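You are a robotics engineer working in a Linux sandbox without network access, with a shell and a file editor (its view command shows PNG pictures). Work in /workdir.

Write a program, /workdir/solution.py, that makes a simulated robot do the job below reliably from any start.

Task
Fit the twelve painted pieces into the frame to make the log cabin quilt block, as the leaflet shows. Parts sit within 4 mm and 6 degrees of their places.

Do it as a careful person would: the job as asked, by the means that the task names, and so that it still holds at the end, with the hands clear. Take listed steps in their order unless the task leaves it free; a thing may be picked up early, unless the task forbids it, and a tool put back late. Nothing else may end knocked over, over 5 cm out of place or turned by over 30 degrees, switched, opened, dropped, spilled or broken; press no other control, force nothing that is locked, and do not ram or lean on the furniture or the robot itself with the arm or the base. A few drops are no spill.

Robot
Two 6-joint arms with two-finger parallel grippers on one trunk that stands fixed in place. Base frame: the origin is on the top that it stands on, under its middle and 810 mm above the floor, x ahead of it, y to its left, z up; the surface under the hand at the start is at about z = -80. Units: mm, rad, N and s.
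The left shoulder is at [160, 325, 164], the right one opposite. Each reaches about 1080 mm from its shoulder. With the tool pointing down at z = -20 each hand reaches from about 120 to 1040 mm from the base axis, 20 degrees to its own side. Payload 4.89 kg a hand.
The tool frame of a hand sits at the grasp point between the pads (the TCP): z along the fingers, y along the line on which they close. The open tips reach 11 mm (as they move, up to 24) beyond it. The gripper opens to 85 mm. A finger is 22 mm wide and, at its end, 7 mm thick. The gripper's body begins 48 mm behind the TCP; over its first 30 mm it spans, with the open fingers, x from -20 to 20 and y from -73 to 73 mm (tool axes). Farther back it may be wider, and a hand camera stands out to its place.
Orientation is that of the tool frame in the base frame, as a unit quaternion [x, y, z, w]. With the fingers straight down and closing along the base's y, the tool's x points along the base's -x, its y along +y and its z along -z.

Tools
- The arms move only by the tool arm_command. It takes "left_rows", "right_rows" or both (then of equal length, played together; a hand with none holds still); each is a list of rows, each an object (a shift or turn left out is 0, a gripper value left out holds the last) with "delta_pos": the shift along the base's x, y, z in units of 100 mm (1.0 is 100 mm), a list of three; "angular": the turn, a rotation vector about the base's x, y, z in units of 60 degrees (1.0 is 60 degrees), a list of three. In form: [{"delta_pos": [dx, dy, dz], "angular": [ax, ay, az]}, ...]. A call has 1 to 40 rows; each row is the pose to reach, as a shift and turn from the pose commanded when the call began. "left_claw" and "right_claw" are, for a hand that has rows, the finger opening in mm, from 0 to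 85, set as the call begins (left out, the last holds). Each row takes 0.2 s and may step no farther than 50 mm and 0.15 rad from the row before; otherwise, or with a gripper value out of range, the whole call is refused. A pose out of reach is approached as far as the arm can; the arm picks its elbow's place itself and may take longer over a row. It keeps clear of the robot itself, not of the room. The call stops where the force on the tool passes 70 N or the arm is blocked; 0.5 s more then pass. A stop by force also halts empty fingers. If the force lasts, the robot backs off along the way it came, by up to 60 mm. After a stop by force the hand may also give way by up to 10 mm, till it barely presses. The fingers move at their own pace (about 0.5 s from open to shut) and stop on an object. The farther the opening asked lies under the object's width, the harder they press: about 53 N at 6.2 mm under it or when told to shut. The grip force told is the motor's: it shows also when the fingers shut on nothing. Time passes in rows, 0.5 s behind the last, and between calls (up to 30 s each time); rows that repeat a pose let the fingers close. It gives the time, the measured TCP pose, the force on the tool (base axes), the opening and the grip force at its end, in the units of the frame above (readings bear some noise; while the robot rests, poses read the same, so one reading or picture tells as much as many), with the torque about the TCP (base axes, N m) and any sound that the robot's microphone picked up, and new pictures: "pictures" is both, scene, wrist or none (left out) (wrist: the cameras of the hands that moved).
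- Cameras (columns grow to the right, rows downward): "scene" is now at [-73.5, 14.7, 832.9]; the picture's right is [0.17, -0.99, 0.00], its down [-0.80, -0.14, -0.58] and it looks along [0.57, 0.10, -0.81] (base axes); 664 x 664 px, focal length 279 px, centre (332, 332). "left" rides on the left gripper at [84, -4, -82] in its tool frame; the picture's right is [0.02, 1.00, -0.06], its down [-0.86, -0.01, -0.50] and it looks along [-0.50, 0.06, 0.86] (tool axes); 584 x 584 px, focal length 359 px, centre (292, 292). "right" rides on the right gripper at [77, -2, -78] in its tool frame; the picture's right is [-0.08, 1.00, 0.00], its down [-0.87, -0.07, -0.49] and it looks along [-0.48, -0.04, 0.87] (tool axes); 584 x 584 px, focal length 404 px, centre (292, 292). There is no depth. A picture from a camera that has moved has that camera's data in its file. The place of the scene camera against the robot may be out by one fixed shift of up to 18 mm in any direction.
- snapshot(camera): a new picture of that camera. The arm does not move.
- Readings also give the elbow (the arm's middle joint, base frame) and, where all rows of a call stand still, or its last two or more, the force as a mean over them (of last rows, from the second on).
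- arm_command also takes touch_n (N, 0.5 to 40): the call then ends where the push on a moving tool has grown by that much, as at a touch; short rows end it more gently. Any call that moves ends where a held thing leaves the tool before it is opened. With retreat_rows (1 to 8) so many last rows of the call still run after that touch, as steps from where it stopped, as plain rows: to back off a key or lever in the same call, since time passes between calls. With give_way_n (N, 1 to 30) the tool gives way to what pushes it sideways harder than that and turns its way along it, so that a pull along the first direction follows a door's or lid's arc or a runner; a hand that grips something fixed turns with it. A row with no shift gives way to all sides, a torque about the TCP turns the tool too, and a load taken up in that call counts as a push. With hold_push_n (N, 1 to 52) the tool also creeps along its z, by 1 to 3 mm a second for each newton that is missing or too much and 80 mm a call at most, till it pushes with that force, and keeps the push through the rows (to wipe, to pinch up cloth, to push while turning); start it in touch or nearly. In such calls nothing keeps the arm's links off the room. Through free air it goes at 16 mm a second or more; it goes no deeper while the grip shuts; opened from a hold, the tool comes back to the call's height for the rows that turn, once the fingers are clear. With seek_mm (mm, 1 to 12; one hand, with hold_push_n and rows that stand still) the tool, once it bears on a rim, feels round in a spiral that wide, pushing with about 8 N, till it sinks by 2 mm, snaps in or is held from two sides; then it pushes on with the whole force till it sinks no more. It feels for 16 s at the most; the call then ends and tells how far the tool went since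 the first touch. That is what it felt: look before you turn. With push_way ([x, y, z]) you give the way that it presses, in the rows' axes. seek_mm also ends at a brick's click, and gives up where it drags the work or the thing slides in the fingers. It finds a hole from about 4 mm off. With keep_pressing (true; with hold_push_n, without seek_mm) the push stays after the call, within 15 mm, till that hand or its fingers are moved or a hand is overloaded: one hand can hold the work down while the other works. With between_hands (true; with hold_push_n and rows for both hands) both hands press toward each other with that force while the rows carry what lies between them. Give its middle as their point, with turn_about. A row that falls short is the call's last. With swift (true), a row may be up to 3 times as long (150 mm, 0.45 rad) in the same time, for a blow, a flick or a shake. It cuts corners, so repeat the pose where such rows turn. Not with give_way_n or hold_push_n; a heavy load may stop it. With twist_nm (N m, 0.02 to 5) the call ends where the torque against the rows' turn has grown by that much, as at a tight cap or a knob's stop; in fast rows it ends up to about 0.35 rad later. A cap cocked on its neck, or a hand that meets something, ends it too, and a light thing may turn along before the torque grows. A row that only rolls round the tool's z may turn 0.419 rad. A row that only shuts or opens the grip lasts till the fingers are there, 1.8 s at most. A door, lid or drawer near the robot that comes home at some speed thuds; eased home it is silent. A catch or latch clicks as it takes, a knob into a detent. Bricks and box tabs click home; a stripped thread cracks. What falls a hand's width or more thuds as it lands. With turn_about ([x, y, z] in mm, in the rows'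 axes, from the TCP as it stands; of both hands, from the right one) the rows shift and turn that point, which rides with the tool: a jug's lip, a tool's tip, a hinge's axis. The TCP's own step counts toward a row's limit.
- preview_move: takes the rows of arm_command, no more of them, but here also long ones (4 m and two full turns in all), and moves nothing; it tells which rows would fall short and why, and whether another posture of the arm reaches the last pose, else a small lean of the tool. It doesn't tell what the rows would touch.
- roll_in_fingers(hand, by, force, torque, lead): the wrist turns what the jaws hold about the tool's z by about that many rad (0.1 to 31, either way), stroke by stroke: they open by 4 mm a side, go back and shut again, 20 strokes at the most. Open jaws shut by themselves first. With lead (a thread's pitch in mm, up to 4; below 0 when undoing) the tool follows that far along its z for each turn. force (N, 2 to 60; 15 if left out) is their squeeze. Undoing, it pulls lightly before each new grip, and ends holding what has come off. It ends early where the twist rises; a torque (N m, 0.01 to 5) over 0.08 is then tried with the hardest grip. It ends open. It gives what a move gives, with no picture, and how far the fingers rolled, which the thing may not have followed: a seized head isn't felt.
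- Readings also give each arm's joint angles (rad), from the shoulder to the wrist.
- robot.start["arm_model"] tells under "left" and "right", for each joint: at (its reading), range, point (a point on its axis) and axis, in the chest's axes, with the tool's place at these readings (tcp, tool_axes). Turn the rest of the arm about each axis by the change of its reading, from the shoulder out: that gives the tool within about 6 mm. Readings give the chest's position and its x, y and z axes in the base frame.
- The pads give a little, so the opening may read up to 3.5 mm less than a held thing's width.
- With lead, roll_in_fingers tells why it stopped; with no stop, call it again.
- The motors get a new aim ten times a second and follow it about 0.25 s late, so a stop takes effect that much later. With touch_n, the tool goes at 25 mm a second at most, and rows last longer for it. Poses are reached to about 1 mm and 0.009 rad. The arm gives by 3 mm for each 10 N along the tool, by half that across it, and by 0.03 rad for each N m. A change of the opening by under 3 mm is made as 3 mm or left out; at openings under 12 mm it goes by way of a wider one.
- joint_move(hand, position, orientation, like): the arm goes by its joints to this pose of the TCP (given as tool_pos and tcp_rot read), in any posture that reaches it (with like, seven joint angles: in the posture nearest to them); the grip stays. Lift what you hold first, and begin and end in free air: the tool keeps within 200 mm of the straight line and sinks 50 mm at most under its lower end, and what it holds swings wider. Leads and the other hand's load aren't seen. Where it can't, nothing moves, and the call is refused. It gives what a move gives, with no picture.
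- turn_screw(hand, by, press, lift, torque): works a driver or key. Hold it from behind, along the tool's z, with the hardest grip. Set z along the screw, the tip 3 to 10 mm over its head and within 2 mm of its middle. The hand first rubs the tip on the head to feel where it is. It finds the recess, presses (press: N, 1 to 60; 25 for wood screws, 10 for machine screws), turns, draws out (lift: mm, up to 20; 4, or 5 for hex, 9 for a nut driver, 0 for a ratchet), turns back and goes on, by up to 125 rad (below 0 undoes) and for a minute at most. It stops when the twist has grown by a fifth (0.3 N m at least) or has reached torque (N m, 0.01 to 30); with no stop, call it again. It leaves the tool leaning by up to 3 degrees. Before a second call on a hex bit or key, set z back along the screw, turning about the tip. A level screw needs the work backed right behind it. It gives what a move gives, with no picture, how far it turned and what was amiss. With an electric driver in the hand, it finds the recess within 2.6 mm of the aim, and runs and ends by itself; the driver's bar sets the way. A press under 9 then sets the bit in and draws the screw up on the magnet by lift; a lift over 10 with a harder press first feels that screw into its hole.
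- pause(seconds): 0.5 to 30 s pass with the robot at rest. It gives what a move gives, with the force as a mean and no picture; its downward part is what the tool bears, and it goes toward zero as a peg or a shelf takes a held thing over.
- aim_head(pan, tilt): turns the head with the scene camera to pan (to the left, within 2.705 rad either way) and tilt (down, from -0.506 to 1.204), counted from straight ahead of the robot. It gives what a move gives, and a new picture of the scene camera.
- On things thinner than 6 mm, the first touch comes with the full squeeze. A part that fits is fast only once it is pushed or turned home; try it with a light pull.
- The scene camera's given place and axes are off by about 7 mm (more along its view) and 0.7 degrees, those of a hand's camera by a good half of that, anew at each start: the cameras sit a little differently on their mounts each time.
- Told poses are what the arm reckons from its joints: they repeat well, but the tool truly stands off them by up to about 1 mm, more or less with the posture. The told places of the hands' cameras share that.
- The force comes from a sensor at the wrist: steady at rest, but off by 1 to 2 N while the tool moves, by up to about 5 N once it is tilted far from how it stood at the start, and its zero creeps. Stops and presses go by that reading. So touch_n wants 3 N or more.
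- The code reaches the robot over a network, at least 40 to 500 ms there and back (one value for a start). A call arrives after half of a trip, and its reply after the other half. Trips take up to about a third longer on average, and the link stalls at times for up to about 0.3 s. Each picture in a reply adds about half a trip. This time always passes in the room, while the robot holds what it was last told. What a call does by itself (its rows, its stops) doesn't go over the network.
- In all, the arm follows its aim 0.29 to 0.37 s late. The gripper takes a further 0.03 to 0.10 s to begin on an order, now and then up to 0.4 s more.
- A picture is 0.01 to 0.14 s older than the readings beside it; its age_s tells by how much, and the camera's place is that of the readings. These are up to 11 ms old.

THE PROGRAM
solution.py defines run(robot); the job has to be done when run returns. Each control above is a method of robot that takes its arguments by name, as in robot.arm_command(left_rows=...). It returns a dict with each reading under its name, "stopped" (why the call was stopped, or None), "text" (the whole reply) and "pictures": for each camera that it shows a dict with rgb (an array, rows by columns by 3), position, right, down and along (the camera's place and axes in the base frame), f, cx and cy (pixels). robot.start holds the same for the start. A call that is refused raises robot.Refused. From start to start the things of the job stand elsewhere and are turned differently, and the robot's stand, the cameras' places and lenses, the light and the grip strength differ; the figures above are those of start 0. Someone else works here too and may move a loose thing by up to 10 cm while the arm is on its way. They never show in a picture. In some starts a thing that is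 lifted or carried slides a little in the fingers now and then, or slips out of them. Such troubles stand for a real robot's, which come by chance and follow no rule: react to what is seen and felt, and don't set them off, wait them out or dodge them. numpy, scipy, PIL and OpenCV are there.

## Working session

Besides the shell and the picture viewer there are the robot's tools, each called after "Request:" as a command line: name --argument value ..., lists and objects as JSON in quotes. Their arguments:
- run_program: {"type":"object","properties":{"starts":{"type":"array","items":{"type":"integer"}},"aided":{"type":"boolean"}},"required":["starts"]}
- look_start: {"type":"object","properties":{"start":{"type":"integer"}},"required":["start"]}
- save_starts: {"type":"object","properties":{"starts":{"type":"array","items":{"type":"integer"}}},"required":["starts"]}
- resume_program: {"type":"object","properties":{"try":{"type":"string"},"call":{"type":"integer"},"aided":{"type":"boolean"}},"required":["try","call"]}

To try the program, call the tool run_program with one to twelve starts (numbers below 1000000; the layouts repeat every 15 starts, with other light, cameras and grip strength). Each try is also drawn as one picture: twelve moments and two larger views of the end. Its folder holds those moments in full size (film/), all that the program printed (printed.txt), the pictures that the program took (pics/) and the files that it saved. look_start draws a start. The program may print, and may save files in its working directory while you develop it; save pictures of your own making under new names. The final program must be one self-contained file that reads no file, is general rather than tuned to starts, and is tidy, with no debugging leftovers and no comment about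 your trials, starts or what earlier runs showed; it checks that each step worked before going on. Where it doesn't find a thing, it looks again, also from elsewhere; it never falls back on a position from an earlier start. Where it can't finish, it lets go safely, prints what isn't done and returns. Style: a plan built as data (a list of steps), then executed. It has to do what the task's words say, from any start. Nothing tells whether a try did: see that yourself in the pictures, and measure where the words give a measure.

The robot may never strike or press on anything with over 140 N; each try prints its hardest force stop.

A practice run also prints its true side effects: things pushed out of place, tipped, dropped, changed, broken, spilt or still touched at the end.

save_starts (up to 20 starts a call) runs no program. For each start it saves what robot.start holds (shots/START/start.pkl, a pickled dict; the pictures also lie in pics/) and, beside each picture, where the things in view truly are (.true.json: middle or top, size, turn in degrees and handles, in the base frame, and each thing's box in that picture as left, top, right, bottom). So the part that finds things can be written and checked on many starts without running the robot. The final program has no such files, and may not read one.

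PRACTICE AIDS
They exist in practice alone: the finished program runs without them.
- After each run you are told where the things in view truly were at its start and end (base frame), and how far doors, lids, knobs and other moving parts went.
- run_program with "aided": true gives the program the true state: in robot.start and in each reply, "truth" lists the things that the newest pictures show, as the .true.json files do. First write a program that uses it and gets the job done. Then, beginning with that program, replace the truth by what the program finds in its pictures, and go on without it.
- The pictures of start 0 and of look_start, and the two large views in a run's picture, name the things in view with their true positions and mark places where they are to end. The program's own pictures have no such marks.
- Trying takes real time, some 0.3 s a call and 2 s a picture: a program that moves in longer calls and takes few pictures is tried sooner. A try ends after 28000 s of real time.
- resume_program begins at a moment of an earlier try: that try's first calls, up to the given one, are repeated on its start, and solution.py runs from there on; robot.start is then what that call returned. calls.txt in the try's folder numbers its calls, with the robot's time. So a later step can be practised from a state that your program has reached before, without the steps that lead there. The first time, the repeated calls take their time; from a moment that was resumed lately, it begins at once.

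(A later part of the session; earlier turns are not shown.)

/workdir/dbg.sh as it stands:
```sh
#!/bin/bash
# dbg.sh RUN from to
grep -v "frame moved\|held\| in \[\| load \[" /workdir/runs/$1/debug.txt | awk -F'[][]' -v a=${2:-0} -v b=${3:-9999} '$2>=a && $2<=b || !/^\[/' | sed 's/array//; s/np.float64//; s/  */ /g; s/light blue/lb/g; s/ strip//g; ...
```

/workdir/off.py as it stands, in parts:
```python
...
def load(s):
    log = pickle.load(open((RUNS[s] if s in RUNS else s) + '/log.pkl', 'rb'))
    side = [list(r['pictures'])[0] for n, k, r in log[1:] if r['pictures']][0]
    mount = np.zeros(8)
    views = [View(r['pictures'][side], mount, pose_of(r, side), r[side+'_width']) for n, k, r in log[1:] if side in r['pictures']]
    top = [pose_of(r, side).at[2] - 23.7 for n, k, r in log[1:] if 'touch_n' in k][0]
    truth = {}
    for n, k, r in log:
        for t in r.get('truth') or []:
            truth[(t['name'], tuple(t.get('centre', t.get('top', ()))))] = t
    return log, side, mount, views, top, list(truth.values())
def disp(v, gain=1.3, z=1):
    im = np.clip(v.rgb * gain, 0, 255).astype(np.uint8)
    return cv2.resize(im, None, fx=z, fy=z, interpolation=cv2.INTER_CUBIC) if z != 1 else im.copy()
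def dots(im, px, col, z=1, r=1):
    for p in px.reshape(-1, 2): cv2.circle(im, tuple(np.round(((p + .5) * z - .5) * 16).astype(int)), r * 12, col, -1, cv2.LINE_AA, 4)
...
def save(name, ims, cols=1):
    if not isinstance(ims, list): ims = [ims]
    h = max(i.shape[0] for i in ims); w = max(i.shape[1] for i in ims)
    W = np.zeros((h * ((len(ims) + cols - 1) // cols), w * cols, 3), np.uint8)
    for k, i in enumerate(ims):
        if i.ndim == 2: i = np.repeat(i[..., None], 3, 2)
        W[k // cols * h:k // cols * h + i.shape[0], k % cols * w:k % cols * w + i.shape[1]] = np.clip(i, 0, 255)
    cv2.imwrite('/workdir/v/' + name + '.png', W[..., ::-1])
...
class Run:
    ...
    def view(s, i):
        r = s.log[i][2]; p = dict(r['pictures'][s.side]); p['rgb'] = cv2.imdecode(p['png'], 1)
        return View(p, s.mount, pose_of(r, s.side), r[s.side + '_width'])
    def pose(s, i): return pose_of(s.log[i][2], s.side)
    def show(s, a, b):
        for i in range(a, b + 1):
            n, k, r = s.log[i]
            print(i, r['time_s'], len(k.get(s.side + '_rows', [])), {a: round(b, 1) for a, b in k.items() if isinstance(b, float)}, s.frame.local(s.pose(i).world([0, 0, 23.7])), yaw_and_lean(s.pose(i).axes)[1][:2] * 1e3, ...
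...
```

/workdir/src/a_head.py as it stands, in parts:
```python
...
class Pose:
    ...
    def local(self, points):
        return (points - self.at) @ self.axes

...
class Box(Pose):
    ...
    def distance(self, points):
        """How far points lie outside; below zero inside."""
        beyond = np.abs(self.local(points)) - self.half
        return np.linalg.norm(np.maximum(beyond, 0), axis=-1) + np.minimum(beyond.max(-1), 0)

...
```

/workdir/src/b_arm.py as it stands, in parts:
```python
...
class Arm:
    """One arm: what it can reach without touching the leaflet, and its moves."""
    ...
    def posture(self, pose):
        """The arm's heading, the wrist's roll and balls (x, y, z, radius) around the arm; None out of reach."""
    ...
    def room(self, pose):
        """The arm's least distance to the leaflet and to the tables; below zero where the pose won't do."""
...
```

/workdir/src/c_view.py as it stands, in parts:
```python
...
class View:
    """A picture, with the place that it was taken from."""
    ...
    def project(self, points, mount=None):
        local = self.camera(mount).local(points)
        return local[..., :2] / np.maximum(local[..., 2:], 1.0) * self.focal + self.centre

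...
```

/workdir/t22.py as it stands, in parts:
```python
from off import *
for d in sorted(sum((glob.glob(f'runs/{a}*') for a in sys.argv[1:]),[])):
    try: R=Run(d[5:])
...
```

Request:
run_program --starts '[32,45,46,47,48,49,50,51,52,53,54,55]' --aided true

```text
start 32: the program ran to its end; ended at 860 s after 322 calls; force stops 0; side effects: none; picture: runs/021_start32/film.png
truly, at the start (base frame, mm): painted square middle [709.0, -387.0, -68.0], turned -25.0 degrees; painted strip middle [382.0, -383.0, -68.0], turned 140.0 degrees; painted strip middle [939.0, -332.0, -68.0], turned 132.0 degrees; painted strip middle [403.0, -206.0, -68.0], turned -163.0 degrees; painted strip middle [841.0, -81.0, -68.0], turned -18.0 degrees; painted strip middle [1034.0, -372.0, -68.0], turned -115.0 degrees; painted strip middle [428.0, -81.0, -68.0], turned 32.0 degrees; painted strip middle [888.0, -265.0, -68.0], turned -175.0 degrees; painted strip middle [1044.0, -69.0, -68.0], turned -1.0 degrees; painted strip middle [389.0, -148.0, -68.0], turned -178.0 degrees; painted strip middle [486.0, -337.0, -68.0], turned 72.0 degrees; painted strip middle [978.0, -178.0, -68.0], turned 168.0 degrees; block leaflet middle [603.0, -559.0, 57.0], turned -167.0 degrees; block frame middle [667.0, -231.0, -59.0], turned -178.0 degrees
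truly, at the end (base frame, mm): painted square middle [640.0, -217.0, -54.0], turned 2.0 degrees; painted strip middle [652.0, -191.0, -54.0], turned -178.0 degrees; painted strip middle [690.0, -202.0, -54.0], turned 92.0 degrees; painted strip middle [666.0, -241.0, -54.0], turned -178.0 degrees; painted strip middle [615.0, -217.0, -54.0], turned -88.0 degrees; painted strip middle [651.0, -165.0, -54.0], turned -179.0 degrees; painted strip middle [715.0, -201.0, -54.0], turned 92.0 degrees; painted strip middle [666.0, -266.0, -54.0], turned -178.0 degrees; painted strip middle [588.0, -218.0, -54.0], turned 92.0 degrees; painted strip middle [649.0, -139.0, -54.0], turned -178.0 degrees; painted strip middle [741.0, -200.0, -54.0], turned 92.0 degrees; painted strip middle [668.0, -292.0, -54.0], turned -178.0 degrees; block frame middle [666.0, -230.0, -59.0], turned -178.0 degrees; block leaflet middle [603.0, -559.0, 57.0], turned -167.0 degrees
[27] Fitting the white square: it slipped out of the fingers.
[38] Fitting the white strip: it slipped out of the fingers.
[86] Fitting the long light blue strip: it slipped out of the fingers.
[95] Fitting the long light blue strip: it slipped out of the fingers.
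[118] Fitting the short cream strip: it slipped out of the fingers.
[153] Fitting the long cream strip: it slipped out of the fingers.
[162] Fitting the long cream strip: it slipped out of the fingers.
[171] Fitting the long cream strip: it slipped out of the fingers.
[242] Fitting the short grey strip: it slipped out of the fingers.
[321] The block is complete.

start 45: the program ran to its end; ended at 758 s after 263 calls; force stops 0; side effects: none; picture: runs/021_start45/film.png
truly, at the start (base frame, mm): painted square middle [850.0, 310.0, -72.0], turned -171.0 degrees; painted strip middle [566.0, 353.0, -72.0], turned 147.0 degrees; painted strip middle [968.0, 407.0, -72.0], turned -87.0 degrees; painted strip middle [413.0, 277.0, -72.0], turned -167.0 degrees; painted strip middle [996.0, 737.0, -72.0], turned 41.0 degrees; painted strip middle [1027.0, 660.0, -72.0], turned 76.0 degrees; painted strip middle [493.0, 439.0, -72.0], turned -130.0 degrees; painted strip middle [962.0, 498.0, -72.0], turned -138.0 degrees; painted strip middle [850.0, 667.0, -72.0], turned -42.0 degrees; painted strip middle [590.0, 542.0, -72.0], turned -139.0 degrees; painted strip middle [679.0, 187.0, -72.0], turned 75.0 degrees; painted strip middle [913.0, 553.0, -72.0], turned -153.0 degrees
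truly, at the end (base frame, mm): painted square middle [720.0, 424.0, -59.0], turned -139.0 degrees; painted strip middle [714.0, 447.0, -59.0], turned -139.0 degrees; painted strip middle [746.0, 461.0, -59.0], turned -49.0 degrees; painted strip middle [751.0, 421.0, -59.0], turned -139.0 degrees; painted strip middle [703.0, 410.0, -59.0], turned -49.0 degrees; painted strip middle [699.0, 464.0, -59.0], turned 40.0 degrees; painted strip middle [763.0, 475.0, -59.0], turned -49.0 degrees; painted strip middle [765.0, 404.0, -59.0], turned -139.0 degrees; painted strip middle [685.0, 395.0, -59.0], turned -49.0 degrees; painted strip middle [684.0, 482.0, -59.0], turned -139.0 degrees; painted strip middle [779.0, 490.0, -59.0], turned 131.0 degrees; painted strip middle [780.0, 388.0, -59.0], turned -140.0 degrees; block frame middle [745.0, 429.0, -64.0], turned -139.0 degrees; block leaflet middle [921.0, 146.0, 52.0], turned -130.0 degrees
[113] Fitting the long cream strip: it slipped out of the fingers.
[136] Fitting the short blue strip: it slipped out of the fingers.
[156] Fitting the short blue strip: it slipped out of the fingers.
[194] Fitting the short grey strip: it slipped out of the fingers.
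[262] The block is complete.

start 46: the program ran to its end; ended at 725 s after 244 calls; force stops 0; side effects: none; picture: runs/021_start46/film.png
truly, at the start (base frame, mm): painted square middle [502.0, 267.0, -70.0], turned -83.0 degrees; painted strip middle [692.0, 238.0, -70.0], turned 120.0 degrees; painted strip middle [1071.0, 527.0, -70.0], turned 45.0 degrees; painted strip middle [603.0, 183.0, -70.0], turned -120.0 degrees; painted strip middle [865.0, 582.0, -70.0], turned 92.0 degrees; painted strip middle [608.0, 553.0, -70.0], turned 63.0 degrees; painted strip middle [514.0, 450.0, -70.0], turned -13.0 degrees; painted strip middle [1003.0, 556.0, -70.0], turned -156.0 degrees; painted strip middle [833.0, 755.0, -70.0], turned 37.0 degrees; painted strip middle [533.0, 372.0, -70.0], turned -139.0 degrees; painted strip middle [607.0, 311.0, -70.0], turned -140.0 degrees; painted strip middle [967.0, 666.0, -70.0], turned 77.0 degrees
truly, at the end (base frame, mm): painted square middle [731.0, 460.0, -57.0], turned -49.0 degrees; painted strip middle [724.0, 485.0, -57.0], turned -139.0 degrees; painted strip middle [758.0, 499.0, -57.0], turned 131.0 degrees; painted strip middle [763.0, 457.0, -57.0], turned -139.0 degrees; painted strip middle [712.0, 445.0, -57.0], turned 131.0 degrees; painted strip middle [708.0, 502.0, -57.0], turned 41.0 degrees; painted strip middle [775.0, 515.0, -57.0], turned -49.0 degrees; painted strip middle [778.0, 440.0, -57.0], turned -139.0 degrees; painted strip middle [694.0, 429.0, -57.0], turned -49.0 degrees; painted strip middle [692.0, 521.0, -57.0], turned -139.0 degrees; painted strip middle [792.0, 530.0, -57.0], turned -49.0 degrees; painted strip middle [794.0, 422.0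, -57.0], turned 41.0 degrees; block frame middle [756.0, 466.0, -61.0], turned -139.0 degrees; block leaflet middle [991.0, 223.0, 61.0], turned -146.0 degrees
[22] Fitting the white square: it isn't where it was.
[243] The block is complete.

start 47: the program ran to its end; ended at 750 s after 251 calls; force stops 0; side effects: none; picture: runs/021_start47/film.png
truly, at the start (base frame, mm): painted square middle [709.0, -387.0, -68.0], turned -25.0 degrees; painted strip middle [382.0, -383.0, -68.0], turned 140.0 degrees; painted strip middle [939.0, -332.0, -68.0], turned 132.0 degrees; painted strip middle [403.0, -206.0, -68.0], turned -163.0 degrees; painted strip middle [841.0, -81.0, -68.0], turned -18.0 degrees; painted strip middle [1034.0, -372.0, -68.0], turned -115.0 degrees; painted strip middle [428.0, -81.0, -68.0], turned 32.0 degrees; painted strip middle [888.0, -265.0, -68.0], turned -175.0 degrees; painted strip middle [1044.0, -69.0, -68.0], turned -1.0 degrees; painted strip middle [389.0, -148.0, -68.0], turned -178.0 degrees; painted strip middle [486.0, -337.0, -68.0], turned 72.0 degrees; painted strip middle [978.0, -178.0, -68.0], turned 168.0 degrees; block leaflet middle [603.0, -559.0, 57.0], turned -167.0 degrees; block frame middle [667.0, -231.0, -59.0], turned -178.0 degrees
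truly, at the end (base frame, mm): painted square middle [640.0, -217.0, -54.0], turned 2.0 degrees; painted strip middle [652.0, -191.0, -54.0], turned -178.0 degrees; painted strip middle [690.0, -202.0, -54.0], turned 92.0 degrees; painted strip middle [666.0, -241.0, -54.0], turned -178.0 degrees; painted strip middle [615.0, -217.0, -54.0], turned -88.0 degrees; painted strip middle [651.0, -166.0, -54.0], turned -179.0 degrees; painted strip middle [715.0, -201.0, -54.0], turned 92.0 degrees; painted strip middle [667.0, -266.0, -54.0], turned -178.0 degrees; painted strip middle [589.0, -218.0, -54.0], turned 92.0 degrees; painted strip middle [649.0, -139.0, -54.0], turned -178.0 degrees; painted strip middle [741.0, -200.0, -54.0], turned 92.0 degrees; painted strip middle [668.0, -291.0, -54.0], turned -178.0 degrees; block frame middle [666.0, -230.0, -59.0], turned -178.0 degrees; block leaflet middle [603.0, -559.0, 57.0], turned -167.0 degrees
[39] Fitting the white strip: it slipped out of the fingers.
[87] Fitting the short cream strip: it isn't where it was.
[122] Fitting the long cream strip: it slipped out of the fingers.
[228] Fitting the long navy strip: it slipped out of the fingers.
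[250] The block is complete.

start 48: the program ran to its end; ended at 724 s after 239 calls; force stops 0; side effects: none; picture: runs/021_start48/film.png
truly, at the start (base frame, mm): painted square middle [603.0, -252.0, -66.0], turned 87.0 degrees; painted strip middle [543.0, -401.0, -66.0], turned -164.0 degrees; painted strip middle [902.0, -192.0, -66.0], turned -112.0 degrees; painted strip middle [526.0, -253.0, -66.0], turned 178.0 degrees; painted strip middle [969.0, -284.0, -66.0], turned 167.0 degrees; painted strip middle [966.0, -449.0, -66.0], turned -55.0 degrees; painted strip middle [538.0, -117.0, -66.0], turned -12.0 degrees; painted strip middle [1019.0, -352.0, -66.0], turned 174.0 degrees; painted strip middle [846.0, -95.0, -66.0], turned 11.0 degrees; painted strip middle [454.0, -209.0, -66.0], turned 4.0 degrees; painted strip middle [553.0, -329.0, -66.0], turned -151.0 degrees; painted strip middle [1025.0, -177.0, -66.0], turned 153.0 degrees; block leaflet middle [675.0, -580.0, 61.0], turned -169.0 degrees; block frame middle [749.0, -267.0, -58.0], turned -179.0 degrees
truly, at the end (base frame, mm): painted square middle [726.0, -254.0, -54.0], turned 91.0 degrees; painted strip middle [737.0, -232.0, -54.0], turned -179.0 degrees; painted strip middle [770.0, -242.0, -54.0], turned -89.0 degrees; painted strip middle [748.0, -276.0, -54.0], turned -179.0 degrees; painted strip middle [703.0, -254.0, -54.0], turned 91.0 degrees; painted strip middle [736.0, -209.0, -54.0], turned 0.0 degrees; painted strip middle [792.0, -242.0, -54.0], turned -89.0 degrees; painted strip middle [748.0, -298.0, -54.0], turned -179.0 degrees; painted strip middle [681.0, -254.0, -54.0], turned -89.0 degrees; painted strip middle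 [735.0, -186.0, -54.0], turned 1.0 degrees; painted strip middle [814.0, -241.0, -54.0], turned -89.0 degrees; painted strip middle [749.0, -321.0, -54.0], turned 1.0 degrees; block frame middle [748.0, -266.0, -58.0], turned -179.0 degrees; block leaflet middle [675.0, -580.0, 61.0], turned -169.0 degrees
[58] Fitting the short light blue strip: the fingers didn't close on it.
[238] The block is complete.

start 49: the program ran to its end; ended at 730 s after 216 calls; force stops 0; side effects: none; picture: runs/021_start49/film.png
truly, at the start (base frame, mm): painted square middle [578.0, -357.0, -65.0], turned 25.0 degrees; painted strip middle [441.0, -390.0, -65.0], turned -148.0 degrees; painted strip middle [899.0, -176.0, -65.0], turned 93.0 degrees; painted strip middle [687.0, -123.0, -65.0], turned 22.0 degrees; painted strip middle [1053.0, -189.0, -65.0], turned 173.0 degrees; painted strip middle [977.0, -346.0, -65.0], turned -3.0 degrees; painted strip middle [448.0, -131.0, -65.0], turned -5.0 degrees; painted strip middle [983.0, -399.0, -65.0], turned 163.0 degrees; painted strip middle [878.0, -290.0, -65.0], turned -105.0 degrees; painted strip middle [493.0, -231.0, -65.0], turned -148.0 degrees; painted strip middle [363.0, -300.0, -65.0], turned -80.0 degrees; painted strip middle [1005.0, -267.0, -65.0], turned -174.0 degrees; block leaflet middle [801.0, -588.0, 70.0], turned -170.0 degrees; block frame middle [735.0, -295.0, -56.0], turned 177.0 degrees
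truly, at the end (base frame, mm): painted square middle [712.0, -281.0, -52.0], turned -3.0 degrees; painted strip middle [724.0, -259.0, -52.0], turned 177.0 degrees; painted strip middle [759.0, -272.0, -52.0], turned 87.0 degrees; painted strip middle [733.0, -306.0, -52.0], turned -3.0 degrees; painted strip middle [688.0, -280.0, -52.0], turned -93.0 degrees; painted strip middle [725.0, -235.0, -52.0], turned -3.0 degrees; painted strip middle [782.0, -273.0, -52.0], turned -93.0 degrees; painted strip middle [732.0, -329.0, -52.0], turned 177.0 degrees; painted strip middle [664.0, -278.0, -52.0], turned -93.0 degrees; painted strip middle [726.0, -211.0, -52.0], turned 177.0 degrees; painted strip middle [805.0, -273.0, -52.0], turned -93.0 degrees; painted strip middle [731.0, -352.0, -52.0], turned 177.0 degrees; block frame middle [734.0, -295.0, -56.0], turned 177.0 degrees; block leaflet middle [801.0, -588.0, 70.0], turned -170.0 degrees
[215] The block is complete.

start 50: the program ran to its end; ended at 946 s after 347 calls; force stops 0; side effects: none; picture: runs/021_start50/film.png
truly, at the start (base frame, mm): painted square middle [618.0, -107.0, -66.0], turned 114.0 degrees; painted strip middle [598.0, -178.0, -66.0], turned -21.0 degrees; painted strip middle [707.0, -85.0, -66.0], turned -132.0 degrees; painted strip middle [420.0, -198.0, -66.0], turned 171.0 degrees; painted strip middle [964.0, -343.0, -66.0], turned 37.0 degrees; painted strip middle [848.0, -454.0, -66.0], turned 178.0 degrees; painted strip middle [491.0, -322.0, -66.0], turned -171.0 degrees; painted strip middle [967.0, -409.0, -66.0], turned 178.0 degrees; painted strip middle [1020.0, -218.0, -66.0], turned -140.0 degrees; painted strip middle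 [463.0, -124.0, -66.0], turned 18.0 degrees; painted strip middle [578.0, -260.0, -66.0], turned -172.0 degrees; painted strip middle [941.0, -179.0, -64.0], turned -88.0 degrees; block leaflet middle [674.0, -592.0, 50.0], turned 178.0 degrees; block frame middle [782.0, -276.0, -58.0], turned 175.0 degrees
truly, at the end (base frame, mm): painted square middle [757.0, -260.0, -53.0], turned 85.0 degrees; painted strip middle [772.0, -236.0, -53.0], turned -5.0 degrees; painted strip middle [808.0, -251.0, -53.0], turned -95.0 degrees; painted strip middle [779.0, -286.0, -53.0], turned 175.0 degrees; painted strip middle [732.0, -257.0, -53.0], turned 85.0 degrees; painted strip middle [773.0, -210.0, -53.0], turned 174.0 degrees; painted strip middle [833.0, -253.0, -53.0], turned -95.0 degrees; painted strip middle [777.0, -311.0, -53.0], turned 175.0 degrees; painted strip middle [706.0, -254.0, -53.0], turned 85.0 degrees; painted strip middle [776.0, -184.0, -53.0], turned -5.0 degrees; painted strip middle [858.0, -255.0, -53.0], turned -95.0 degrees; painted strip middle [775.0, -336.0, -53.0], turned 175.0 degrees; block frame middle [781.0, -275.0, -58.0], turned 175.0 degrees; block leaflet middle [674.0, -592.0, 50.0], turned 178.0 degrees
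[346] The block is complete.

start 51: the program ran to its end; ended at 655 s after 215 calls; force stops 0; side effects: none; picture: runs/021_start51/film.png
truly, at the start (base frame, mm): painted square middle [572.0, -230.0, -68.0], turned -85.0 degrees; painted strip middle [714.0, -98.0, -68.0], turned 168.0 degrees; painted strip middle [901.0, -297.0, -68.0], turned -151.0 degrees; painted strip middle [580.0, -378.0, -68.0], turned 62.0 degrees; painted strip middle [964.0, -424.0, -68.0], turned -135.0 degrees; painted strip middle [865.0, -91.0, -68.0], turned 164.0 degrees; painted strip middle [441.0, -201.0, -68.0], turned -1.0 degrees; painted strip middle [936.0, -357.0, -68.0], turned 173.0 degrees; painted strip middle [968.0, -165.0, -68.0], turned -168.0 degrees; painted strip middle [603.0, -80.0, -68.0], turned 6.0 degrees; painted strip middle [759.0, -431.0, -68.0], turned -165.0 degrees; painted strip middle [1086.0, -302.0, -68.0], turned -65.0 degrees; block leaflet middle [667.0, -608.0, 65.0], turned -179.0 degrees; block frame middle [740.0, -261.0, -60.0], turned 177.0 degrees
truly, at the end (base frame, mm): painted square middle [718.0, -247.0, -56.0], turned -93.0 degrees; painted strip middle [730.0, -226.0, -56.0], turned 177.0 degrees; painted strip middle [762.0, -239.0, -56.0], turned -93.0 degrees; painted strip middle [738.0, -270.0, -56.0], turned -3.0 degrees; painted strip middle [696.0, -245.0, -56.0], turned -93.0 degrees; painted strip middle [731.0, -203.0, -56.0], turned 176.0 degrees; painted strip middle [784.0, -239.0, -56.0], turned -93.0 degrees; painted strip middle [737.0, -292.0, -56.0], turned 177.0 degrees; painted strip middle [673.0, -244.0, -56.0], turned -93.0 degrees; painted strip middle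 [732.0, -180.0, -56.0], turned -3.0 degrees; painted strip middle [806.0, -240.0, -56.0], turned -93.0 degrees; painted strip middle [736.0, -314.0, -56.0], turned -3.0 degrees; block frame middle [739.0, -260.0, -60.0], turned 177.0 degrees; block leaflet middle [667.0, -608.0, 65.0], turned -179.0 degrees
[214] The block is complete.

start 52: the program ran to its end; ended at 718 s after 237 calls; force stops 0; side effects: none; picture: runs/021_start52/film.png
truly, at the start (base frame, mm): painted square middle [760.0, -115.0, -65.0], turned -48.0 degrees; painted strip middle [466.0, -273.0, -65.0], turned 146.0 degrees; painted strip middle [943.0, -326.0, -65.0], turned 33.0 degrees; painted strip middle [486.0, -400.0, -65.0], turned -55.0 degrees; painted strip middle [921.0, -223.0, -65.0], turned -90.0 degrees; painted strip middle [980.0, -574.0, -65.0], turned 21.0 degrees; painted strip middle [541.0, -119.0, -65.0], turned 19.0 degrees; painted strip middle [984.0, -392.0, -65.0], turned 179.0 degrees; painted strip middle [1013.0, -178.0, -65.0], turned -178.0 degrees; painted strip middle [595.0, -237.0, -65.0], turned 122.0 degrees; painted strip middle [553.0, -330.0, -65.0], turned -180.0 degrees; painted strip middle [1086.0, -313.0, -65.0], turned 154.0 degrees; block leaflet middle [681.0, -613.0, 49.0], turned 164.0 degrees
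truly, at the end (base frame, mm): painted square middle [760.0, -281.0, -52.0], turned -92.0 degrees; painted strip middle [773.0, -257.0, -52.0], turned 178.0 degrees; painted strip middle [809.0, -270.0, -52.0], turned 88.0 degrees; painted strip middle [783.0, -306.0, -52.0], turned -2.0 degrees; painted strip middle [735.0, -279.0, -52.0], turned -92.0 degrees; painted strip middle [773.0, -233.0, -52.0], turned -3.0 degrees; painted strip middle [833.0, -271.0, -52.0], turned 88.0 degrees; painted strip middle [781.0, -330.0, -52.0], turned 178.0 degrees; painted strip middle [710.0, -278.0, -52.0], turned -92.0 degrees; painted strip middle [774.0, -207.0, -52.0], turned 178.0 degrees; painted strip middle [857.0, -271.0, -52.0], turned -92.0 degrees; painted strip middle [781.0, -354.0, -52.0], turned 178.0 degrees; block frame middle [784.0, -295.0, -56.0], turned 178.0 degrees; block leaflet middle [681.0, -613.0, 49.0], turned 164.0 degrees
[236] The block is complete.

start 53: the program ran to its end; ended at 683 s after 237 calls; force stops 0; side effects: none; picture: runs/021_start53/film.png
truly, at the start (base frame, mm): painted square middle [605.0, -273.0, -67.0], turned 23.0 degrees; painted strip middle [569.0, -515.0, -67.0], turned -33.0 degrees; painted strip middle [906.0, -193.0, -67.0], turned -161.0 degrees; painted strip middle [389.0, -344.0, -67.0], turned -94.0 degrees; painted strip middle [935.0, -569.0, -67.0], turned -57.0 degrees; painted strip middle [1067.0, -285.0, -67.0], turned 4.0 degrees; painted strip middle [743.0, -182.0, -67.0], turned 154.0 degrees; painted strip middle [976.0, -473.0, -67.0], turned 175.0 degrees; painted strip middle [972.0, -234.0, -67.0], turned 100.0 degrees; painted strip middle [542.0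, -202.0, -67.0], turned -160.0 degrees; painted strip middle [548.0, -400.0, -67.0], turned -173.0 degrees; painted strip middle [1051.0, -364.0, -67.0], turned 177.0 degrees; block leaflet middle [646.0, -673.0, 54.0], turned -176.0 degrees; block frame middle [773.0, -363.0, -59.0], turned 178.0 degrees
truly, at the end (base frame, mm): painted square middle [750.0, -349.0, -54.0], turned -2.0 degrees; painted strip middle [762.0, -326.0, -54.0], turned -2.0 degrees; painted strip middle [796.0, -339.0, -54.0], turned -92.0 degrees; painted strip middle [772.0, -373.0, -54.0], turned 178.0 degrees; painted strip middle [726.0, -348.0, -54.0], turned -92.0 degrees; painted strip middle [762.0, -302.0, -54.0], turned -2.0 degrees; painted strip middle [820.0, -339.0, -54.0], turned 88.0 degrees; painted strip middle [771.0, -396.0, -54.0], turned 178.0 degrees; painted strip middle [702.0, -347.0, -54.0], turned 88.0 degrees; painted strip middle [763.0, -278.0, -54.0], turned 178.0 degrees; painted strip middle [843.0, -339.0, -54.0], turned -92.0 degrees; painted strip middle [770.0, -419.0, -54.0], turned 178.0 degrees; block frame middle [773.0, -362.0, -59.0], turned 178.0 degrees; block leaflet middle [646.0, -673.0, 54.0], turned -176.0 degrees
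[236] The block is complete.

start 54: the program ran to its end; ended at 655 s after 238 calls; force stops 0; side effects: none; picture: runs/021_start54/film.png
truly, at the start (base frame, mm): painted square middle [793.0, -184.0, -59.0], turned -82.0 degrees; painted strip middle [557.0, -374.0, -61.0], turned 119.0 degrees; painted strip middle [696.0, -147.0, -61.0], turned 10.0 degrees; painted strip middle [567.0, -268.0, -61.0], turned 144.0 degrees; painted strip middle [911.0, -392.0, -61.0], turned 174.0 degrees; painted strip middle [731.0, -484.0, -61.0], turned 173.0 degrees; painted strip middle [559.0, -176.0, -61.0], turned -31.0 degrees; painted strip middle [995.0, -468.0, -61.0], turned -165.0 degrees; painted strip middle [1011.0, -238.0, -61.0], turned -59.0 degrees; painted strip middle [403.0, -252.0, -61.0], turned 85.0 degrees; painted strip middle [424.0, -434.0, -61.0], turned 89.0 degrees; painted strip middle [1034.0, -342.0, -61.0], turned -179.0 degrees; block leaflet middle [732.0, -641.0, 70.0], turned 174.0 degrees; block frame middle [739.0, -324.0, -53.0], turned 175.0 degrees
truly, at the end (base frame, mm): painted square middle [716.0, -309.0, -48.0], turned -95.0 degrees; painted strip middle [729.0, -286.0, -48.0], turned 175.0 degrees; painted strip middle [765.0, -301.0, -48.0], turned 85.0 degrees; painted strip middle [737.0, -335.0, -48.0], turned 175.0 degrees; painted strip middle [691.0, -306.0, -48.0], turned -95.0 degrees; painted strip middle [731.0, -261.0, -48.0], turned 175.0 degrees; painted strip middle [789.0, -302.0, -48.0], turned -95.0 degrees; painted strip middle [735.0, -359.0, -48.0], turned 175.0 degrees; painted strip middle [666.0, -304.0, -48.0], turned -95.0 degrees; painted strip middle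 [733.0, -236.0, -48.0], turned -5.0 degrees; painted strip middle [813.0, -304.0, -48.0], turned 85.0 degrees; painted strip middle [733.0, -383.0, -48.0], turned 175.0 degrees; block frame middle [738.0, -324.0, -53.0], turned 175.0 degrees; block leaflet middle [732.0, -641.0, 70.0], turned 174.0 degrees
[110] Fitting the long cream strip: it isn't where it was.
[237] The block is complete.

start 55: the program ran to its end; ended at 649 s after 215 calls; force stops 0; side effects: none; picture: runs/021_start55/film.png
truly, at the start (base frame, mm): painted square middle [626.0, -52.0, -67.0], turned -140.0 degrees; painted strip middle [600.0, -403.0, -67.0], turned 144.0 degrees; painted strip middle [685.0, -65.0, -67.0], turned -171.0 degrees; painted strip middle [550.0, -102.0, -67.0], turned 172.0 degrees; painted strip middle [829.0, -71.0, -67.0], turned 72.0 degrees; painted strip middle [988.0, -254.0, -67.0], turned 25.0 degrees; painted strip middle [437.0, -239.0, -67.0], turned 25.0 degrees; painted strip middle [986.0, -382.0, -67.0], turned 167.0 degrees; painted strip middle [983.0, -128.0, -67.0], turned -162.0 degrees; painted strip middle [434.0, -140.0, -67.0], turned -149.0 degrees; painted strip middle [551.0, -220.0, -67.0], turned -90.0 degrees; painted strip middle [819.0, -391.0, -67.0], turned -169.0 degrees; block leaflet middle [736.0, -557.0, 59.0], turned 179.0 degrees; block frame middle [740.0, -232.0, -59.0], turned 179.0 degrees
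truly, at the end (base frame, mm): painted square middle [717.0, -218.0, -55.0], turned 179.0 degrees; painted strip middle [728.0, -197.0, -55.0], turned 179.0 degrees; painted strip middle [761.0, -208.0, -55.0], turned 89.0 degrees; painted strip middle [738.0, -241.0, -55.0], turned 179.0 degrees; painted strip middle [695.0, -218.0, -55.0], turned 89.0 degrees; painted strip middle [728.0, -174.0, -55.0], turned -2.0 degrees; painted strip middle [783.0, -208.0, -55.0], turned 89.0 degrees; painted strip middle [738.0, -263.0, -55.0], turned 179.0 degrees; painted strip middle [672.0, -217.0, -55.0], turned -91.0 degrees; painted strip middle [729.0, -151.0, -55.0], turned 179.0 degrees; painted strip middle [805.0, -208.0, -55.0], turned -91.0 degrees; painted strip middle [738.0, -285.0, -55.0], turned 179.0 degrees; block frame middle [739.0, -231.0, -59.0], turned 179.0 degrees; block leaflet middle [736.0, -557.0, 59.0], turned 179.0 degrees
[214] The block is complete.
```

```bash
cd /workdir && grep RESULT runs/021*/debug.txt | cut -c10-200; ./dbg.sh 021_start50 190 400 | head -80; ./dbg.sh 021_start48 50 75
```

```text
start32/debug.txt:[322] ** RESULT 12 mm [0.4 0.4 0.9 0.9 1.2 0.7 1.4 1.9 1.4 1.5 1.  0.9] deg 1.1 tilts [0, 180] cpu 92 t 859.4
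start45/debug.txt:[263] ** RESULT 12 mm [0.7 1.2 0.5 0.6 0.9 0.9 0.9 0.9 1.  0.7 1.  0.6] deg 0.7 tilts [0] cpu 109 t 758.2
start46/debug.txt:[244] ** RESULT 12 mm [0.6 0.2 0.6 1.1 1.5 0.8 1.1 1.6 1.5 1.2 1.8 1.1] deg 0.3 tilts [0] cpu 110 t 724.9
start47/debug.txt:[251] ** RESULT 12 mm [0.6 0.8 0.4 0.6 1.4 1.  0.6 1.  1.1 1.  0.4 1.5] deg 1.2 tilts [0] cpu 96 t 749.5
start48/debug.txt:[239] ** RESULT 12 mm [1.2 1.6 1.3 1.4 1.2 1.2 1.6 1.5 1.1 1.4 1.5 1.5] deg 0.9 tilts [0] cpu 102 t 723.9
start49/debug.txt:[216] ** RESULT 12 mm [0.7 1.1 0.6 1.  0.4 0.7 0.9 0.9 1.  0.6 1.5 1.2] deg 0.3 tilts [0] cpu 101 t 729.1
start50/debug.txt:[347] ** RESULT 12 mm [1.4 1.5 0.8 1.  0.7 1.  0.7 0.8 0.8 0.6 0.7 0.8] deg 1.1 tilts [0, 180] cpu 121 t 945.5
start51/debug.txt:[215] ** RESULT 12 mm [1.4 1.  1.  1.7 2.1 1.5 1.9 1.8 1.7 2.2 2.2 2. ] deg 0.8 tilts [0] cpu 113 t 654.4
start52/debug.txt:[237] ** RESULT 12 mm [0.9 0.8 0.8 0.6 1.5 0.3 0.5 1.5 1.7 1.2 1.4 1.6] deg 1.1 tilts [0] cpu 99 t 717.7
start53/debug.txt:[237] ** RESULT 12 mm [0.8 0.7 1.3 0.7 0.6 0.9 0.8 1.1 0.8 0.8 1.4 1.6] deg 0.3 tilts [0] cpu 102 t 682.6
start54/debug.txt:[238] ** RESULT 12 mm [0.7 0.5 0.2 0.8 1.1 0.6 0.9 1.  1.3 1.1 1.  1.3] deg 0.4 tilts [0] cpu 80 t 655.0
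start55/debug.txt:[215] ** RESULT 12 mm [0.9 1.2 1.3 1.5 0.7 1.3 1.6 1.3 1.3 1.1 2.  1.3] deg 1.2 tilts [0] cpu 93 t 648.6
[198] long navy [ 179.3 -141.68 -10.77] 1.414
[208] long navy [ 176.49 -141.26 -10.77] 1.41
[218] long navy [ 177.93 -142.19 -10.77] 1.395
[228] long navy [ 176.6 -142.23 -10.77] 1.398
[238] long navy [ 176.57 -141.79 -10.77] 1.396
[248] long navy [ 175.35 -141.85 -10.77] 1.39
[258] long navy [ 179.38 -142.46 -10.77] 1.395
[268] long navy [ 179.53 -141.2 -10.77] 1.409
[278] long navy [ 178.03 -141.95 -10.77] 1.405
[288] long navy [ 175.75 -141.77 -10.77] 1.386
[298] long navy [ 177.02 -142.05 -10.77] 1.398
[308] long navy [ 176.72 -143.44 -10.77] 1.416
[318] long navy [ 178.3 -143.71 -10.77] 1.41
[328] long navy [ 151.95 -144.96 -13.66] 1.438
[337] end [ 0.89 -2.46 8.72] [3.3, -1.1, -0.4]
[339] down [ 0.49 -2.42 4.81] [0.8, 0.1, 0.7] tip 0.2
[343] long navy [ 0.69 -0.59 0. ] 0.001
[346] ** The block is complete.
[347] ** RESULT 12 mm [1.4 1.5 0.8 1. 0.7 1. 0.7 0.8 0.8 0.6 0.7 0.8] deg 1.1 tilts [0, 180] cpu 121 t 945.5
[52] white [-0.73 -0.32 0. ] 0.004
[54] short lb [-49.67 131.03 -12.11] 0.4
[58] ** Fitting the short lb: the fingers didn't close on it.
[62] short lb [-48.53 135.76 -12.11] 0.393
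[70] down [-0.08 -0.07 4.4 ] [-0.1, -0.2, 0.1] tip 0.1
[74] short lb [0.8 0.33 0. ] 0.008
```

```bash
cd /workdir && python3 - <<'E'
from off import *
def sh(R,a,b,units):
    for i in range(a,b+1):
        R.show(i,i)
        ts=[t for t in R.log[i][2]['truth'] if t['name'].startswith('painted') and round(t['size'][0]/24/R.frame.scale)==units]
        t=min(ts,key=lambda t:np.linalg.norm(R.pose(i).at-t['centre']))
        print('       ',R.frame.local(np.array(t['centre'])).round(),t['yaw'],t['tilt'],'in hand',R.pose(i).local(np.array(t['centre'])).round())
R=Run('021_start50'); sh(R,201,206,7); sh(R,323,326,7)
R=Run('021_start48'); sh(R,55,60,2)
E
```

```text
201 573.6 15 {'touch_n': 4.0} [177.83 -56.63   5.22] [ 2.93 -2.73] [0.0, 0.4, 0.5] 28.7 0.1  
        [179. -64.  -1.] -86.0 90 in hand [-7.  0. 30.]
202 575.3 4 {'right_claw': 14.7} [177.93 -56.62   5.32] [ 2.93 -2.73] [-0.3, 0.5, 0.3] 18.8 44.3  
        [179. -64.  -0.] -86.0 91 in hand [-7. -0. 29.]
203 578.4 12 {} [189.19 -54.72  37.31] [  58.61 -849.76] [-0.7, 2.2, 0.4] 18.8 43.9  
        [185. -63.  34.] -86.0 42 in hand [-8. -1. 30.]
204 581.3 15 {'touch_n': 4.0} [189.   -54.48  14.48] [  60.62 -847.76] [-1.2, 1.8, 0.5] 18.8 44.3 stopped in row 12 (right hand): the arm was blocked (forearm on someth 
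        [185. -62.  11.] -86.0 42 in hand [-7. -1. 30.]
205 583.0 4 {'right_claw': 28.8} [189.   -54.48  14.38] [  60.62 -847.76] [-0.4, 1.9, 1.1] 28.7 0.1  
        [176. -63.  -1.] -86.0 90 in hand [-7.  2. 45.]
206 585.2 8 {} [207.1  -51.69  66.41] [  58.61 -849.76] [-0.5, 1.5, 0.8] 28.7 0.2  
        [176. -63.  -1.] -86.0 90 in hand [-7. 29. 93.]
323 883.4 12 {} [189.08 -54.55  37.41] [  64.44 -849.51] [-0.6, 2.3, -0.1] 18.8 43.8  
        [186. -62.  34.] -86.0 41 in hand [-7. -0. 29.]
324 887.1 15 {'touch_n': 4.0} [182.35 -54.02  24.77] [  64.35 -846.94] [-0.7, 2.2, 0.1] 18.8 43.6 stopped in row 12 (right hand): the arm was blocked (forearm on someth 
        [179. -63.  22.] -86.0 41 in hand [-8. -1. 29.]
325 888.8 4 {'right_claw': 28.8} [182.   -53.95  24.91] [  64.44 -849.51] [-0.7, 2.1, 0.1] 28.7 0.0  Traceback (most recent call last):
  File "<stdin>", line 8, in <module>
  File "<stdin>", line 6, in sh
ValueError: min() iterable argument is empty
```

```bash
cd /workdir && cat > stops.py <<'E'
from off import *
for d in sorted(sum((glob.glob(f'runs/{a}*') for a in sys.argv[1:]),[])):
    try: log=pickle.load(open(d+'/log.pkl','rb'))
    except Exception: continue
    C={}
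    for i,(n,k,r) in enumerate(log):
        s=r.get('stopped')
        if s and 'touch' not in s[:90] and 'left the' not in s: C.setdefault(re.sub(r'[-\d.]+','#',s)[18:130],[]).append(i)
    for s,l in C.items(): print(d[5:],l[:14],s)
E
python3 stops.py 01[3-9] 02 | cut -c1-230 | sort -k3 | awk 'NR<=40'; python3 - <<'E'
from off import *
R=Run('021_start50'); r=R.log[204][2]; print(r['text'][:900]); 
class Rb: start=R.log[0][2]
a=Arm(Rb,R.side); a.leaflet=R.leaflet; p=R.pose(204); B=a.posture(p)[2]; print(a.room(p), a.base); print(np.c_[B,R.leaflet.distance(B[:,:3])-B[:,3]].round()[11:])
E
```

```text
018_start18 [4, 14, 27, 29] right hand): the force on the tool changed by as much as was asked; the commanded pose now lies on the row's lin
021_start50 [194, 204, 214, 224, 234, 244, 254, 264, 274, 294, 304, 314, 324] right hand): the arm was blocked (forearm on something outside); the commanded pose is now the measured one
021_start54 [17, 26, 38, 52, 66, 87, 101, 122, 136, 150, 162, 174, 187, 188] right hand): the force on the tool changed by as much as was asked; the commanded pose now lies on the row's lin
019_start39 [17, 26, 52, 66, 81, 95, 110, 124, 148, 160, 172, 187, 201, 221] right hand): the force on the tool changed by as much as was asked; the commanded pose now lies on the row's lin
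017_start23 [17, 28, 100, 114, 128, 142, 154, 166, 180, 200, 234, 240, 281, 294] right hand): the force on the tool changed by as much as was asked; the commanded pose now lies on the row's lin
013_start28 [16, 28, 39, 54, 61, 75] right hand): the force on the tool changed by as much as was asked; the commanded pose now lies on the row's lin
021_start48 [17, 28, 42, 49, 70, 85, 99, 111, 123, 137, 149, 161, 174, 175] right hand): the force on the tool changed by as much as was asked; the commanded pose now lies on the row's lin
021_start55 [17, 28, 42, 56, 70, 84, 96, 108, 122, 137, 149, 160, 161, 174] right hand): the force on the tool changed by as much as was asked; the commanded pose now lies on the row's lin
019_start36 [17, 28, 42, 56, 70, 84, 99, 113, 127, 139, 150, 151, 164, 165] right hand): the force on the tool changed by as much as was asked; the commanded pose now lies on the row's lin
020_start40 [17, 28, 42, 56, 76, 90, 102, 114, 128, 143, 155, 166, 167, 180] right hand): the force on the tool changed by as much as was asked; the commanded pose now lies on the row's lin
019_start30 [17, 28, 42, 57, 71, 83, 95, 107, 119, 134, 148, 161, 162, 176] left hand): the force on the tool changed by as much as was asked; the commanded pose now lies on the row's line
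020_start43 [17, 28, 43, 57, 64, 78, 90, 102, 120, 143, 158, 181, 195, 196] right hand): the force on the tool changed by as much as was asked; the commanded pose now lies on the row's lin
014_start21 [16, 28, 43, 58, 73, 88, 104, 119, 134, 148, 161, 162, 176, 177] right hand): the force on the tool changed by as much as was asked; the commanded pose now lies on the row's lin
014_start15 [16, 28, 43, 59, 74, 88, 101, 116, 133, 148, 163, 177, 178, 206] left hand): the force on the tool changed by as much as was asked; the commanded pose now lies on the row's line
014_start28 [16, 28, 50, 65, 81, 95, 108, 127, 142, 158, 179, 195, 220, 257] right hand): the force on the tool changed by as much as was asked; the commanded pose now lies on the row's lin
017_start25 [17, 28, 52, 66, 80, 94, 106, 118, 132, 144, 156, 179, 191, 212] right hand): the force on the tool changed by as much as was asked; the commanded pose now lies on the row's lin
017_start26 [17, 32, 98, 111, 126, 138, 150, 162, 174, 199, 237, 265, 266, 280] right hand): the force on the tool changed by as much as was asked; the commanded pose now lies on the row's lin
017_start16 [17, 33, 55, 67, 90, 112, 126, 148, 160, 175, 197, 209, 221, 233] left hand): the force on the tool changed by as much as was asked; the commanded pose now lies on the row's line
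015_start28 [16, 38, 111] right hand): the force on the tool changed by as much as was asked; the commanded pose now lies on the row's lin
017_start18 [17, 38, 62, 86, 106, 139, 153, 166, 178, 192, 204, 226, 238, 252] right hand): the force on the tool changed by as much as was asked; the commanded pose now lies on the row's lin
019_start41 [17, 42, 56, 63, 83, 95, 107, 119, 131, 145, 159, 173, 187, 200] right hand): the force on the tool changed by as much as was asked; the commanded pose now lies on the row's lin
021_start53 [17, 42, 56, 70, 82, 94, 108, 120, 134, 148, 161, 172, 173, 186] right hand): the force on the tool changed by as much as was asked; the commanded pose now lies on the row's lin
020_start38 [17, 42, 56, 70, 82, 94, 108, 120, 134, 148, 161, 174, 187, 188] right hand): the force on the tool changed by as much as was asked; the commanded pose now lies on the row's lin
021_start51 [17, 42, 56, 70, 84, 99, 113, 127, 139, 151, 164, 165, 178, 179] right hand): the force on the tool changed by as much as was asked; the commanded pose now lies on the row's lin
019_start35 [17, 42, 56, 71, 85, 92, 105, 119, 133, 145, 156, 157, 174, 187] right hand): the force on the tool changed by as much as was asked; the commanded pose now lies on the row's lin
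021_start50 [17, 42, 56, 71, 85, 99, 113, 127, 139, 151, 168, 181, 182, 335] right hand): the force on the tool changed by as much as was asked; the commanded pose now lies on the row's lin
021_start52 [17, 42, 56, 71, 86, 98, 110, 124, 138, 150, 161, 162, 176, 177] right hand): the force on the tool changed by as much as was asked; the commanded pose now lies on the row's lin
017_start17 [17, 42, 56, 73, 94, 107, 121, 137, 151, 165, 177, 188, 189, 203] right hand): the force on the tool changed by as much as was asked; the commanded pose now lies on the row's lin
020_start33 [17, 42, 56, 74, 106, 118, 130, 144, 156, 175, 187, 200, 201, 225] right hand): the force on the tool changed by as much as was asked; the commanded pose now lies on the row's lin
019_start37 [17, 42, 56, 78, 90, 104, 116, 128, 142, 156, 168, 179, 180, 194] right hand): the force on the tool changed by as much as was asked; the commanded pose now lies on the row's lin
021_start45 [17, 42, 57, 64, 77, 89, 101, 125, 147, 168, 182, 206, 223, 236] left hand): the force on the tool changed by as much as was asked; the commanded pose now lies on the row's line
021_start49 [17, 42, 57, 71, 83, 95, 110, 124, 138, 151, 152, 165, 166, 180] right hand): the force on the tool changed by as much as was asked; the commanded pose now lies on the row's lin
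020_start34 [17, 42, 57, 71, 83, 95, 110, 124, 138, 151, 152, 165, 166, 181] right hand): the force on the tool changed by as much as was asked; the commanded pose now lies on the row's lin
017_start19 [17, 42, 63, 97, 109, 144, 158, 172, 185, 186, 210, 232, 243, 244] right hand): the force on the tool changed by as much as was asked; the commanded pose now lies on the row's lin
019_start44 [17, 43, 50, 72, 79, 98, 110, 122, 144, 156, 170, 182, 194, 217] left hand): the force on the tool changed by as much as was asked; the commanded pose now lies on the row's line
014_start22 [16, 43, 54, 68, 84, 100, 114, 127, 142, 159, 173, 185, 186, 214] right hand): the force on the tool changed by as much as was asked; the commanded pose now lies on the row's lin
019_start31 [17, 43, 55, 67, 87, 101, 115, 138, 150, 162, 175, 176, 198, 211] left hand): the force on the tool changed by as much as was asked; the commanded pose now lies on the row's line
014_start27 [16, 43, 58, 73, 88, 103, 121, 134, 149, 165, 179, 180, 199, 214] right hand): the force on the tool changed by as much as was asked; the commanded pose now lies on the row's lin
013_start20 [16, 43, 58, 80, 95, 110, 125, 140, 154, 166, 167, 199, 223, 224] right hand): the force on the tool changed by as much as was asked; the commanded pose now lies on the row's lin
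014_start24 [16, 43, 64, 86, 93, 115, 125, 152, 168, 179, 193, 208, 224, 238] right hand): the force on the tool changed by as much as was asked; the commanded pose now lies on the row's lin
time_s: 581.3
left_tool_pos: [336.9, 188.2, 269.8]
left_tcp_rot: [0.0, 1.0, 0.0, 0.0]
left_contact_force: [0.0, -0.8, 1.0]
left_ft_torque: [0.15, -0.03, 0.0]
left_width: 85.3
left_finger_force: 0.0
left_joint angles: [0.316, -0.37, 0.0, 2.065, 1.695, 1.571, 0.318]
left_elbow: [-88.1, 460.9, 559.9]
right_tool_pos: [580.5, -191.8, -32.8]
right_tcp_rot: [0.669, -0.619, 0.282, -0.301]
right_contact_force: [-1.2, 1.8, 0.5]
right_ft_torque: [-0.23, 0.0, -0.2]
right_width: 18.8
right_finger_force: 44.3
right_joint angles: [0.225, 0.852, 0.0, 2.309, 4.006, 1.688, -1.475]
right_elbow: [369.9, -341.7, 444.0]
right joints allow a turn about the tool's z of: [4.538, -1.571]
the right forearm leant on something, up to 56 N
chest position: [0.2, -0.2, 164.0]
chest axes: [[1.0, 0.0, 0.0], [0.0, 1.0, 0.0], [0.0, 0.0, 1.0]]
head pan, tilt: [-0.318, 0.932]
hardest press of base, trunk or arm so far: 52 N

106.81024592170442 [  60.2 -420.2  164. ]
[[ 370. -342.  444.   46.  362.]
 [ 370. -342.  408.   46.  340.]
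 [ 369. -342.  373.   46.  320.]
 [ 368. -342.  337.   46.  303.]
 [ 368. -342.  302.   46.  286.]
 [ 367. -343.  266.   46.  269.]
 [ 366. -343.  230.   46.  252.]
 [ 366. -343.  195.   46.  236.]
 [ 365. -343.  159.   46.  220.]
 [ 364. -343.  123.   46.  204.]
 [ 364. -343.   88.   46.  188.]
 [ 363. -343.   52.   46.  172.]
 [ 369. -370.   52.   50.  146.]
 [ 360. -332.   52.   50.  178.]
 [ 352. -295.   52.   50.  211.]
 [ 343. -257.   52.   50.  244.]
 [ 334. -220.   52.   50.  279.]
 [ 318. -223.   33.   50.  276.]
 [ 345. -217.   65.   50.  282.]
 [ 372. -211.   96.   50.  292.]
 [ 399. -205.  127.   50.  306.]
 [ 380. -206.  143.   46.  321.]
 [ 407. -204.  120.   46.  305.]
 [ 433. -202.   97.   46.  292.]
 [ 460. -200.   73.   46.  281.]
 [ 487. -199.   50.   46.  273.]
 [ 513. -197.   27.   46.  267.]
 [ 571. -192.   40.   27.  296.]
 [ 550. -194.   16.   27.  287.]
 [ 529. -196.   -9.   27.  279.]
 [ 508. -197.  -33.   27.  272.]
 [ 591. -191.  -13.   18.  293.]
 [ 577. -192.  -29.   18.  289.]
 [ 562. -193.  -46.   18.  285.]
 [ 506. -247.   37.   34.  235.]
 [ 518. -284.   28.   34.  198.]]
```

```bash
cd /workdir && cat > stops.py <<'E'
from off import *
for d in sorted(sum((glob.glob(f'runs/{a}*') for a in sys.argv[1:]),[])):
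    try: log=pickle.load(open(d+'/log.pkl','rb'))
    except Exception: continue
    C={}
    for i,(n,k,r) in enumerate(log):
        s=r.get('stopped')
        if s and 'as much as was asked' not in s and 'left the' not in s: C.setdefault(re.sub(r'[-\d.]+','#',s)[28:100],[]).append(i)
        for l in r.get('text','').splitlines():
            if 'leant' in l or 'struck' in l or 'bump' in l: C.setdefault(re.sub(r'[-\d.]+','#',l)[:70],[]).append(i)
    for s,l in C.items(): print(d[5:],l[:6],s)
E
python3 stops.py 01[3-9] 02 | cut -c1-200 | head -30; python3 - <<'E'
from off import *
R=Run('021_start50'); s=R.log[0][2]['pictures']['scene']; v=View(s); z=3
im=disp(v,z=z)
for zz,c in ((52,(255,0,0)),(0,(255,255,0)),(-76,(0,255,0))): dots(im,v.project(np.array([363,-343,zz])),c,z,5)
ims=[im[500:1500,700:1700]]
for i in R.pics[5:7]:
    v=R.view(i); im=disp(v,z=1)
    for zz,c in ((52,(255,0,0)),(0,(255,255,0)),(-76,(0,255,0))): dots(im,v.project(np.array([363,-343,zz])),c,1,5)
    ims.append(im)
save('a',[ims[0],cv2.resize(np.vstack(ims[1:]),(500,1000))],2)
E
```

```text
019_start35 [200] ): the arm was blocked (forearm on something outside); the commanded pos
019_start35 [200, 201, 202] the right forearm leant on something, up to # N
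019_start42 [170, 171] the right forearm leant on something, up to # N
021_start50 [194, 204, 214, 224, 234, 244] ): the arm was blocked (forearm on something outside); the commanded pos
021_start50 [194, 204, 214, 224, 234, 244] the right forearm leant on something, up to # N
021_start50 [284] ): the arm was blocked; the commanded pose is now the measured one
```

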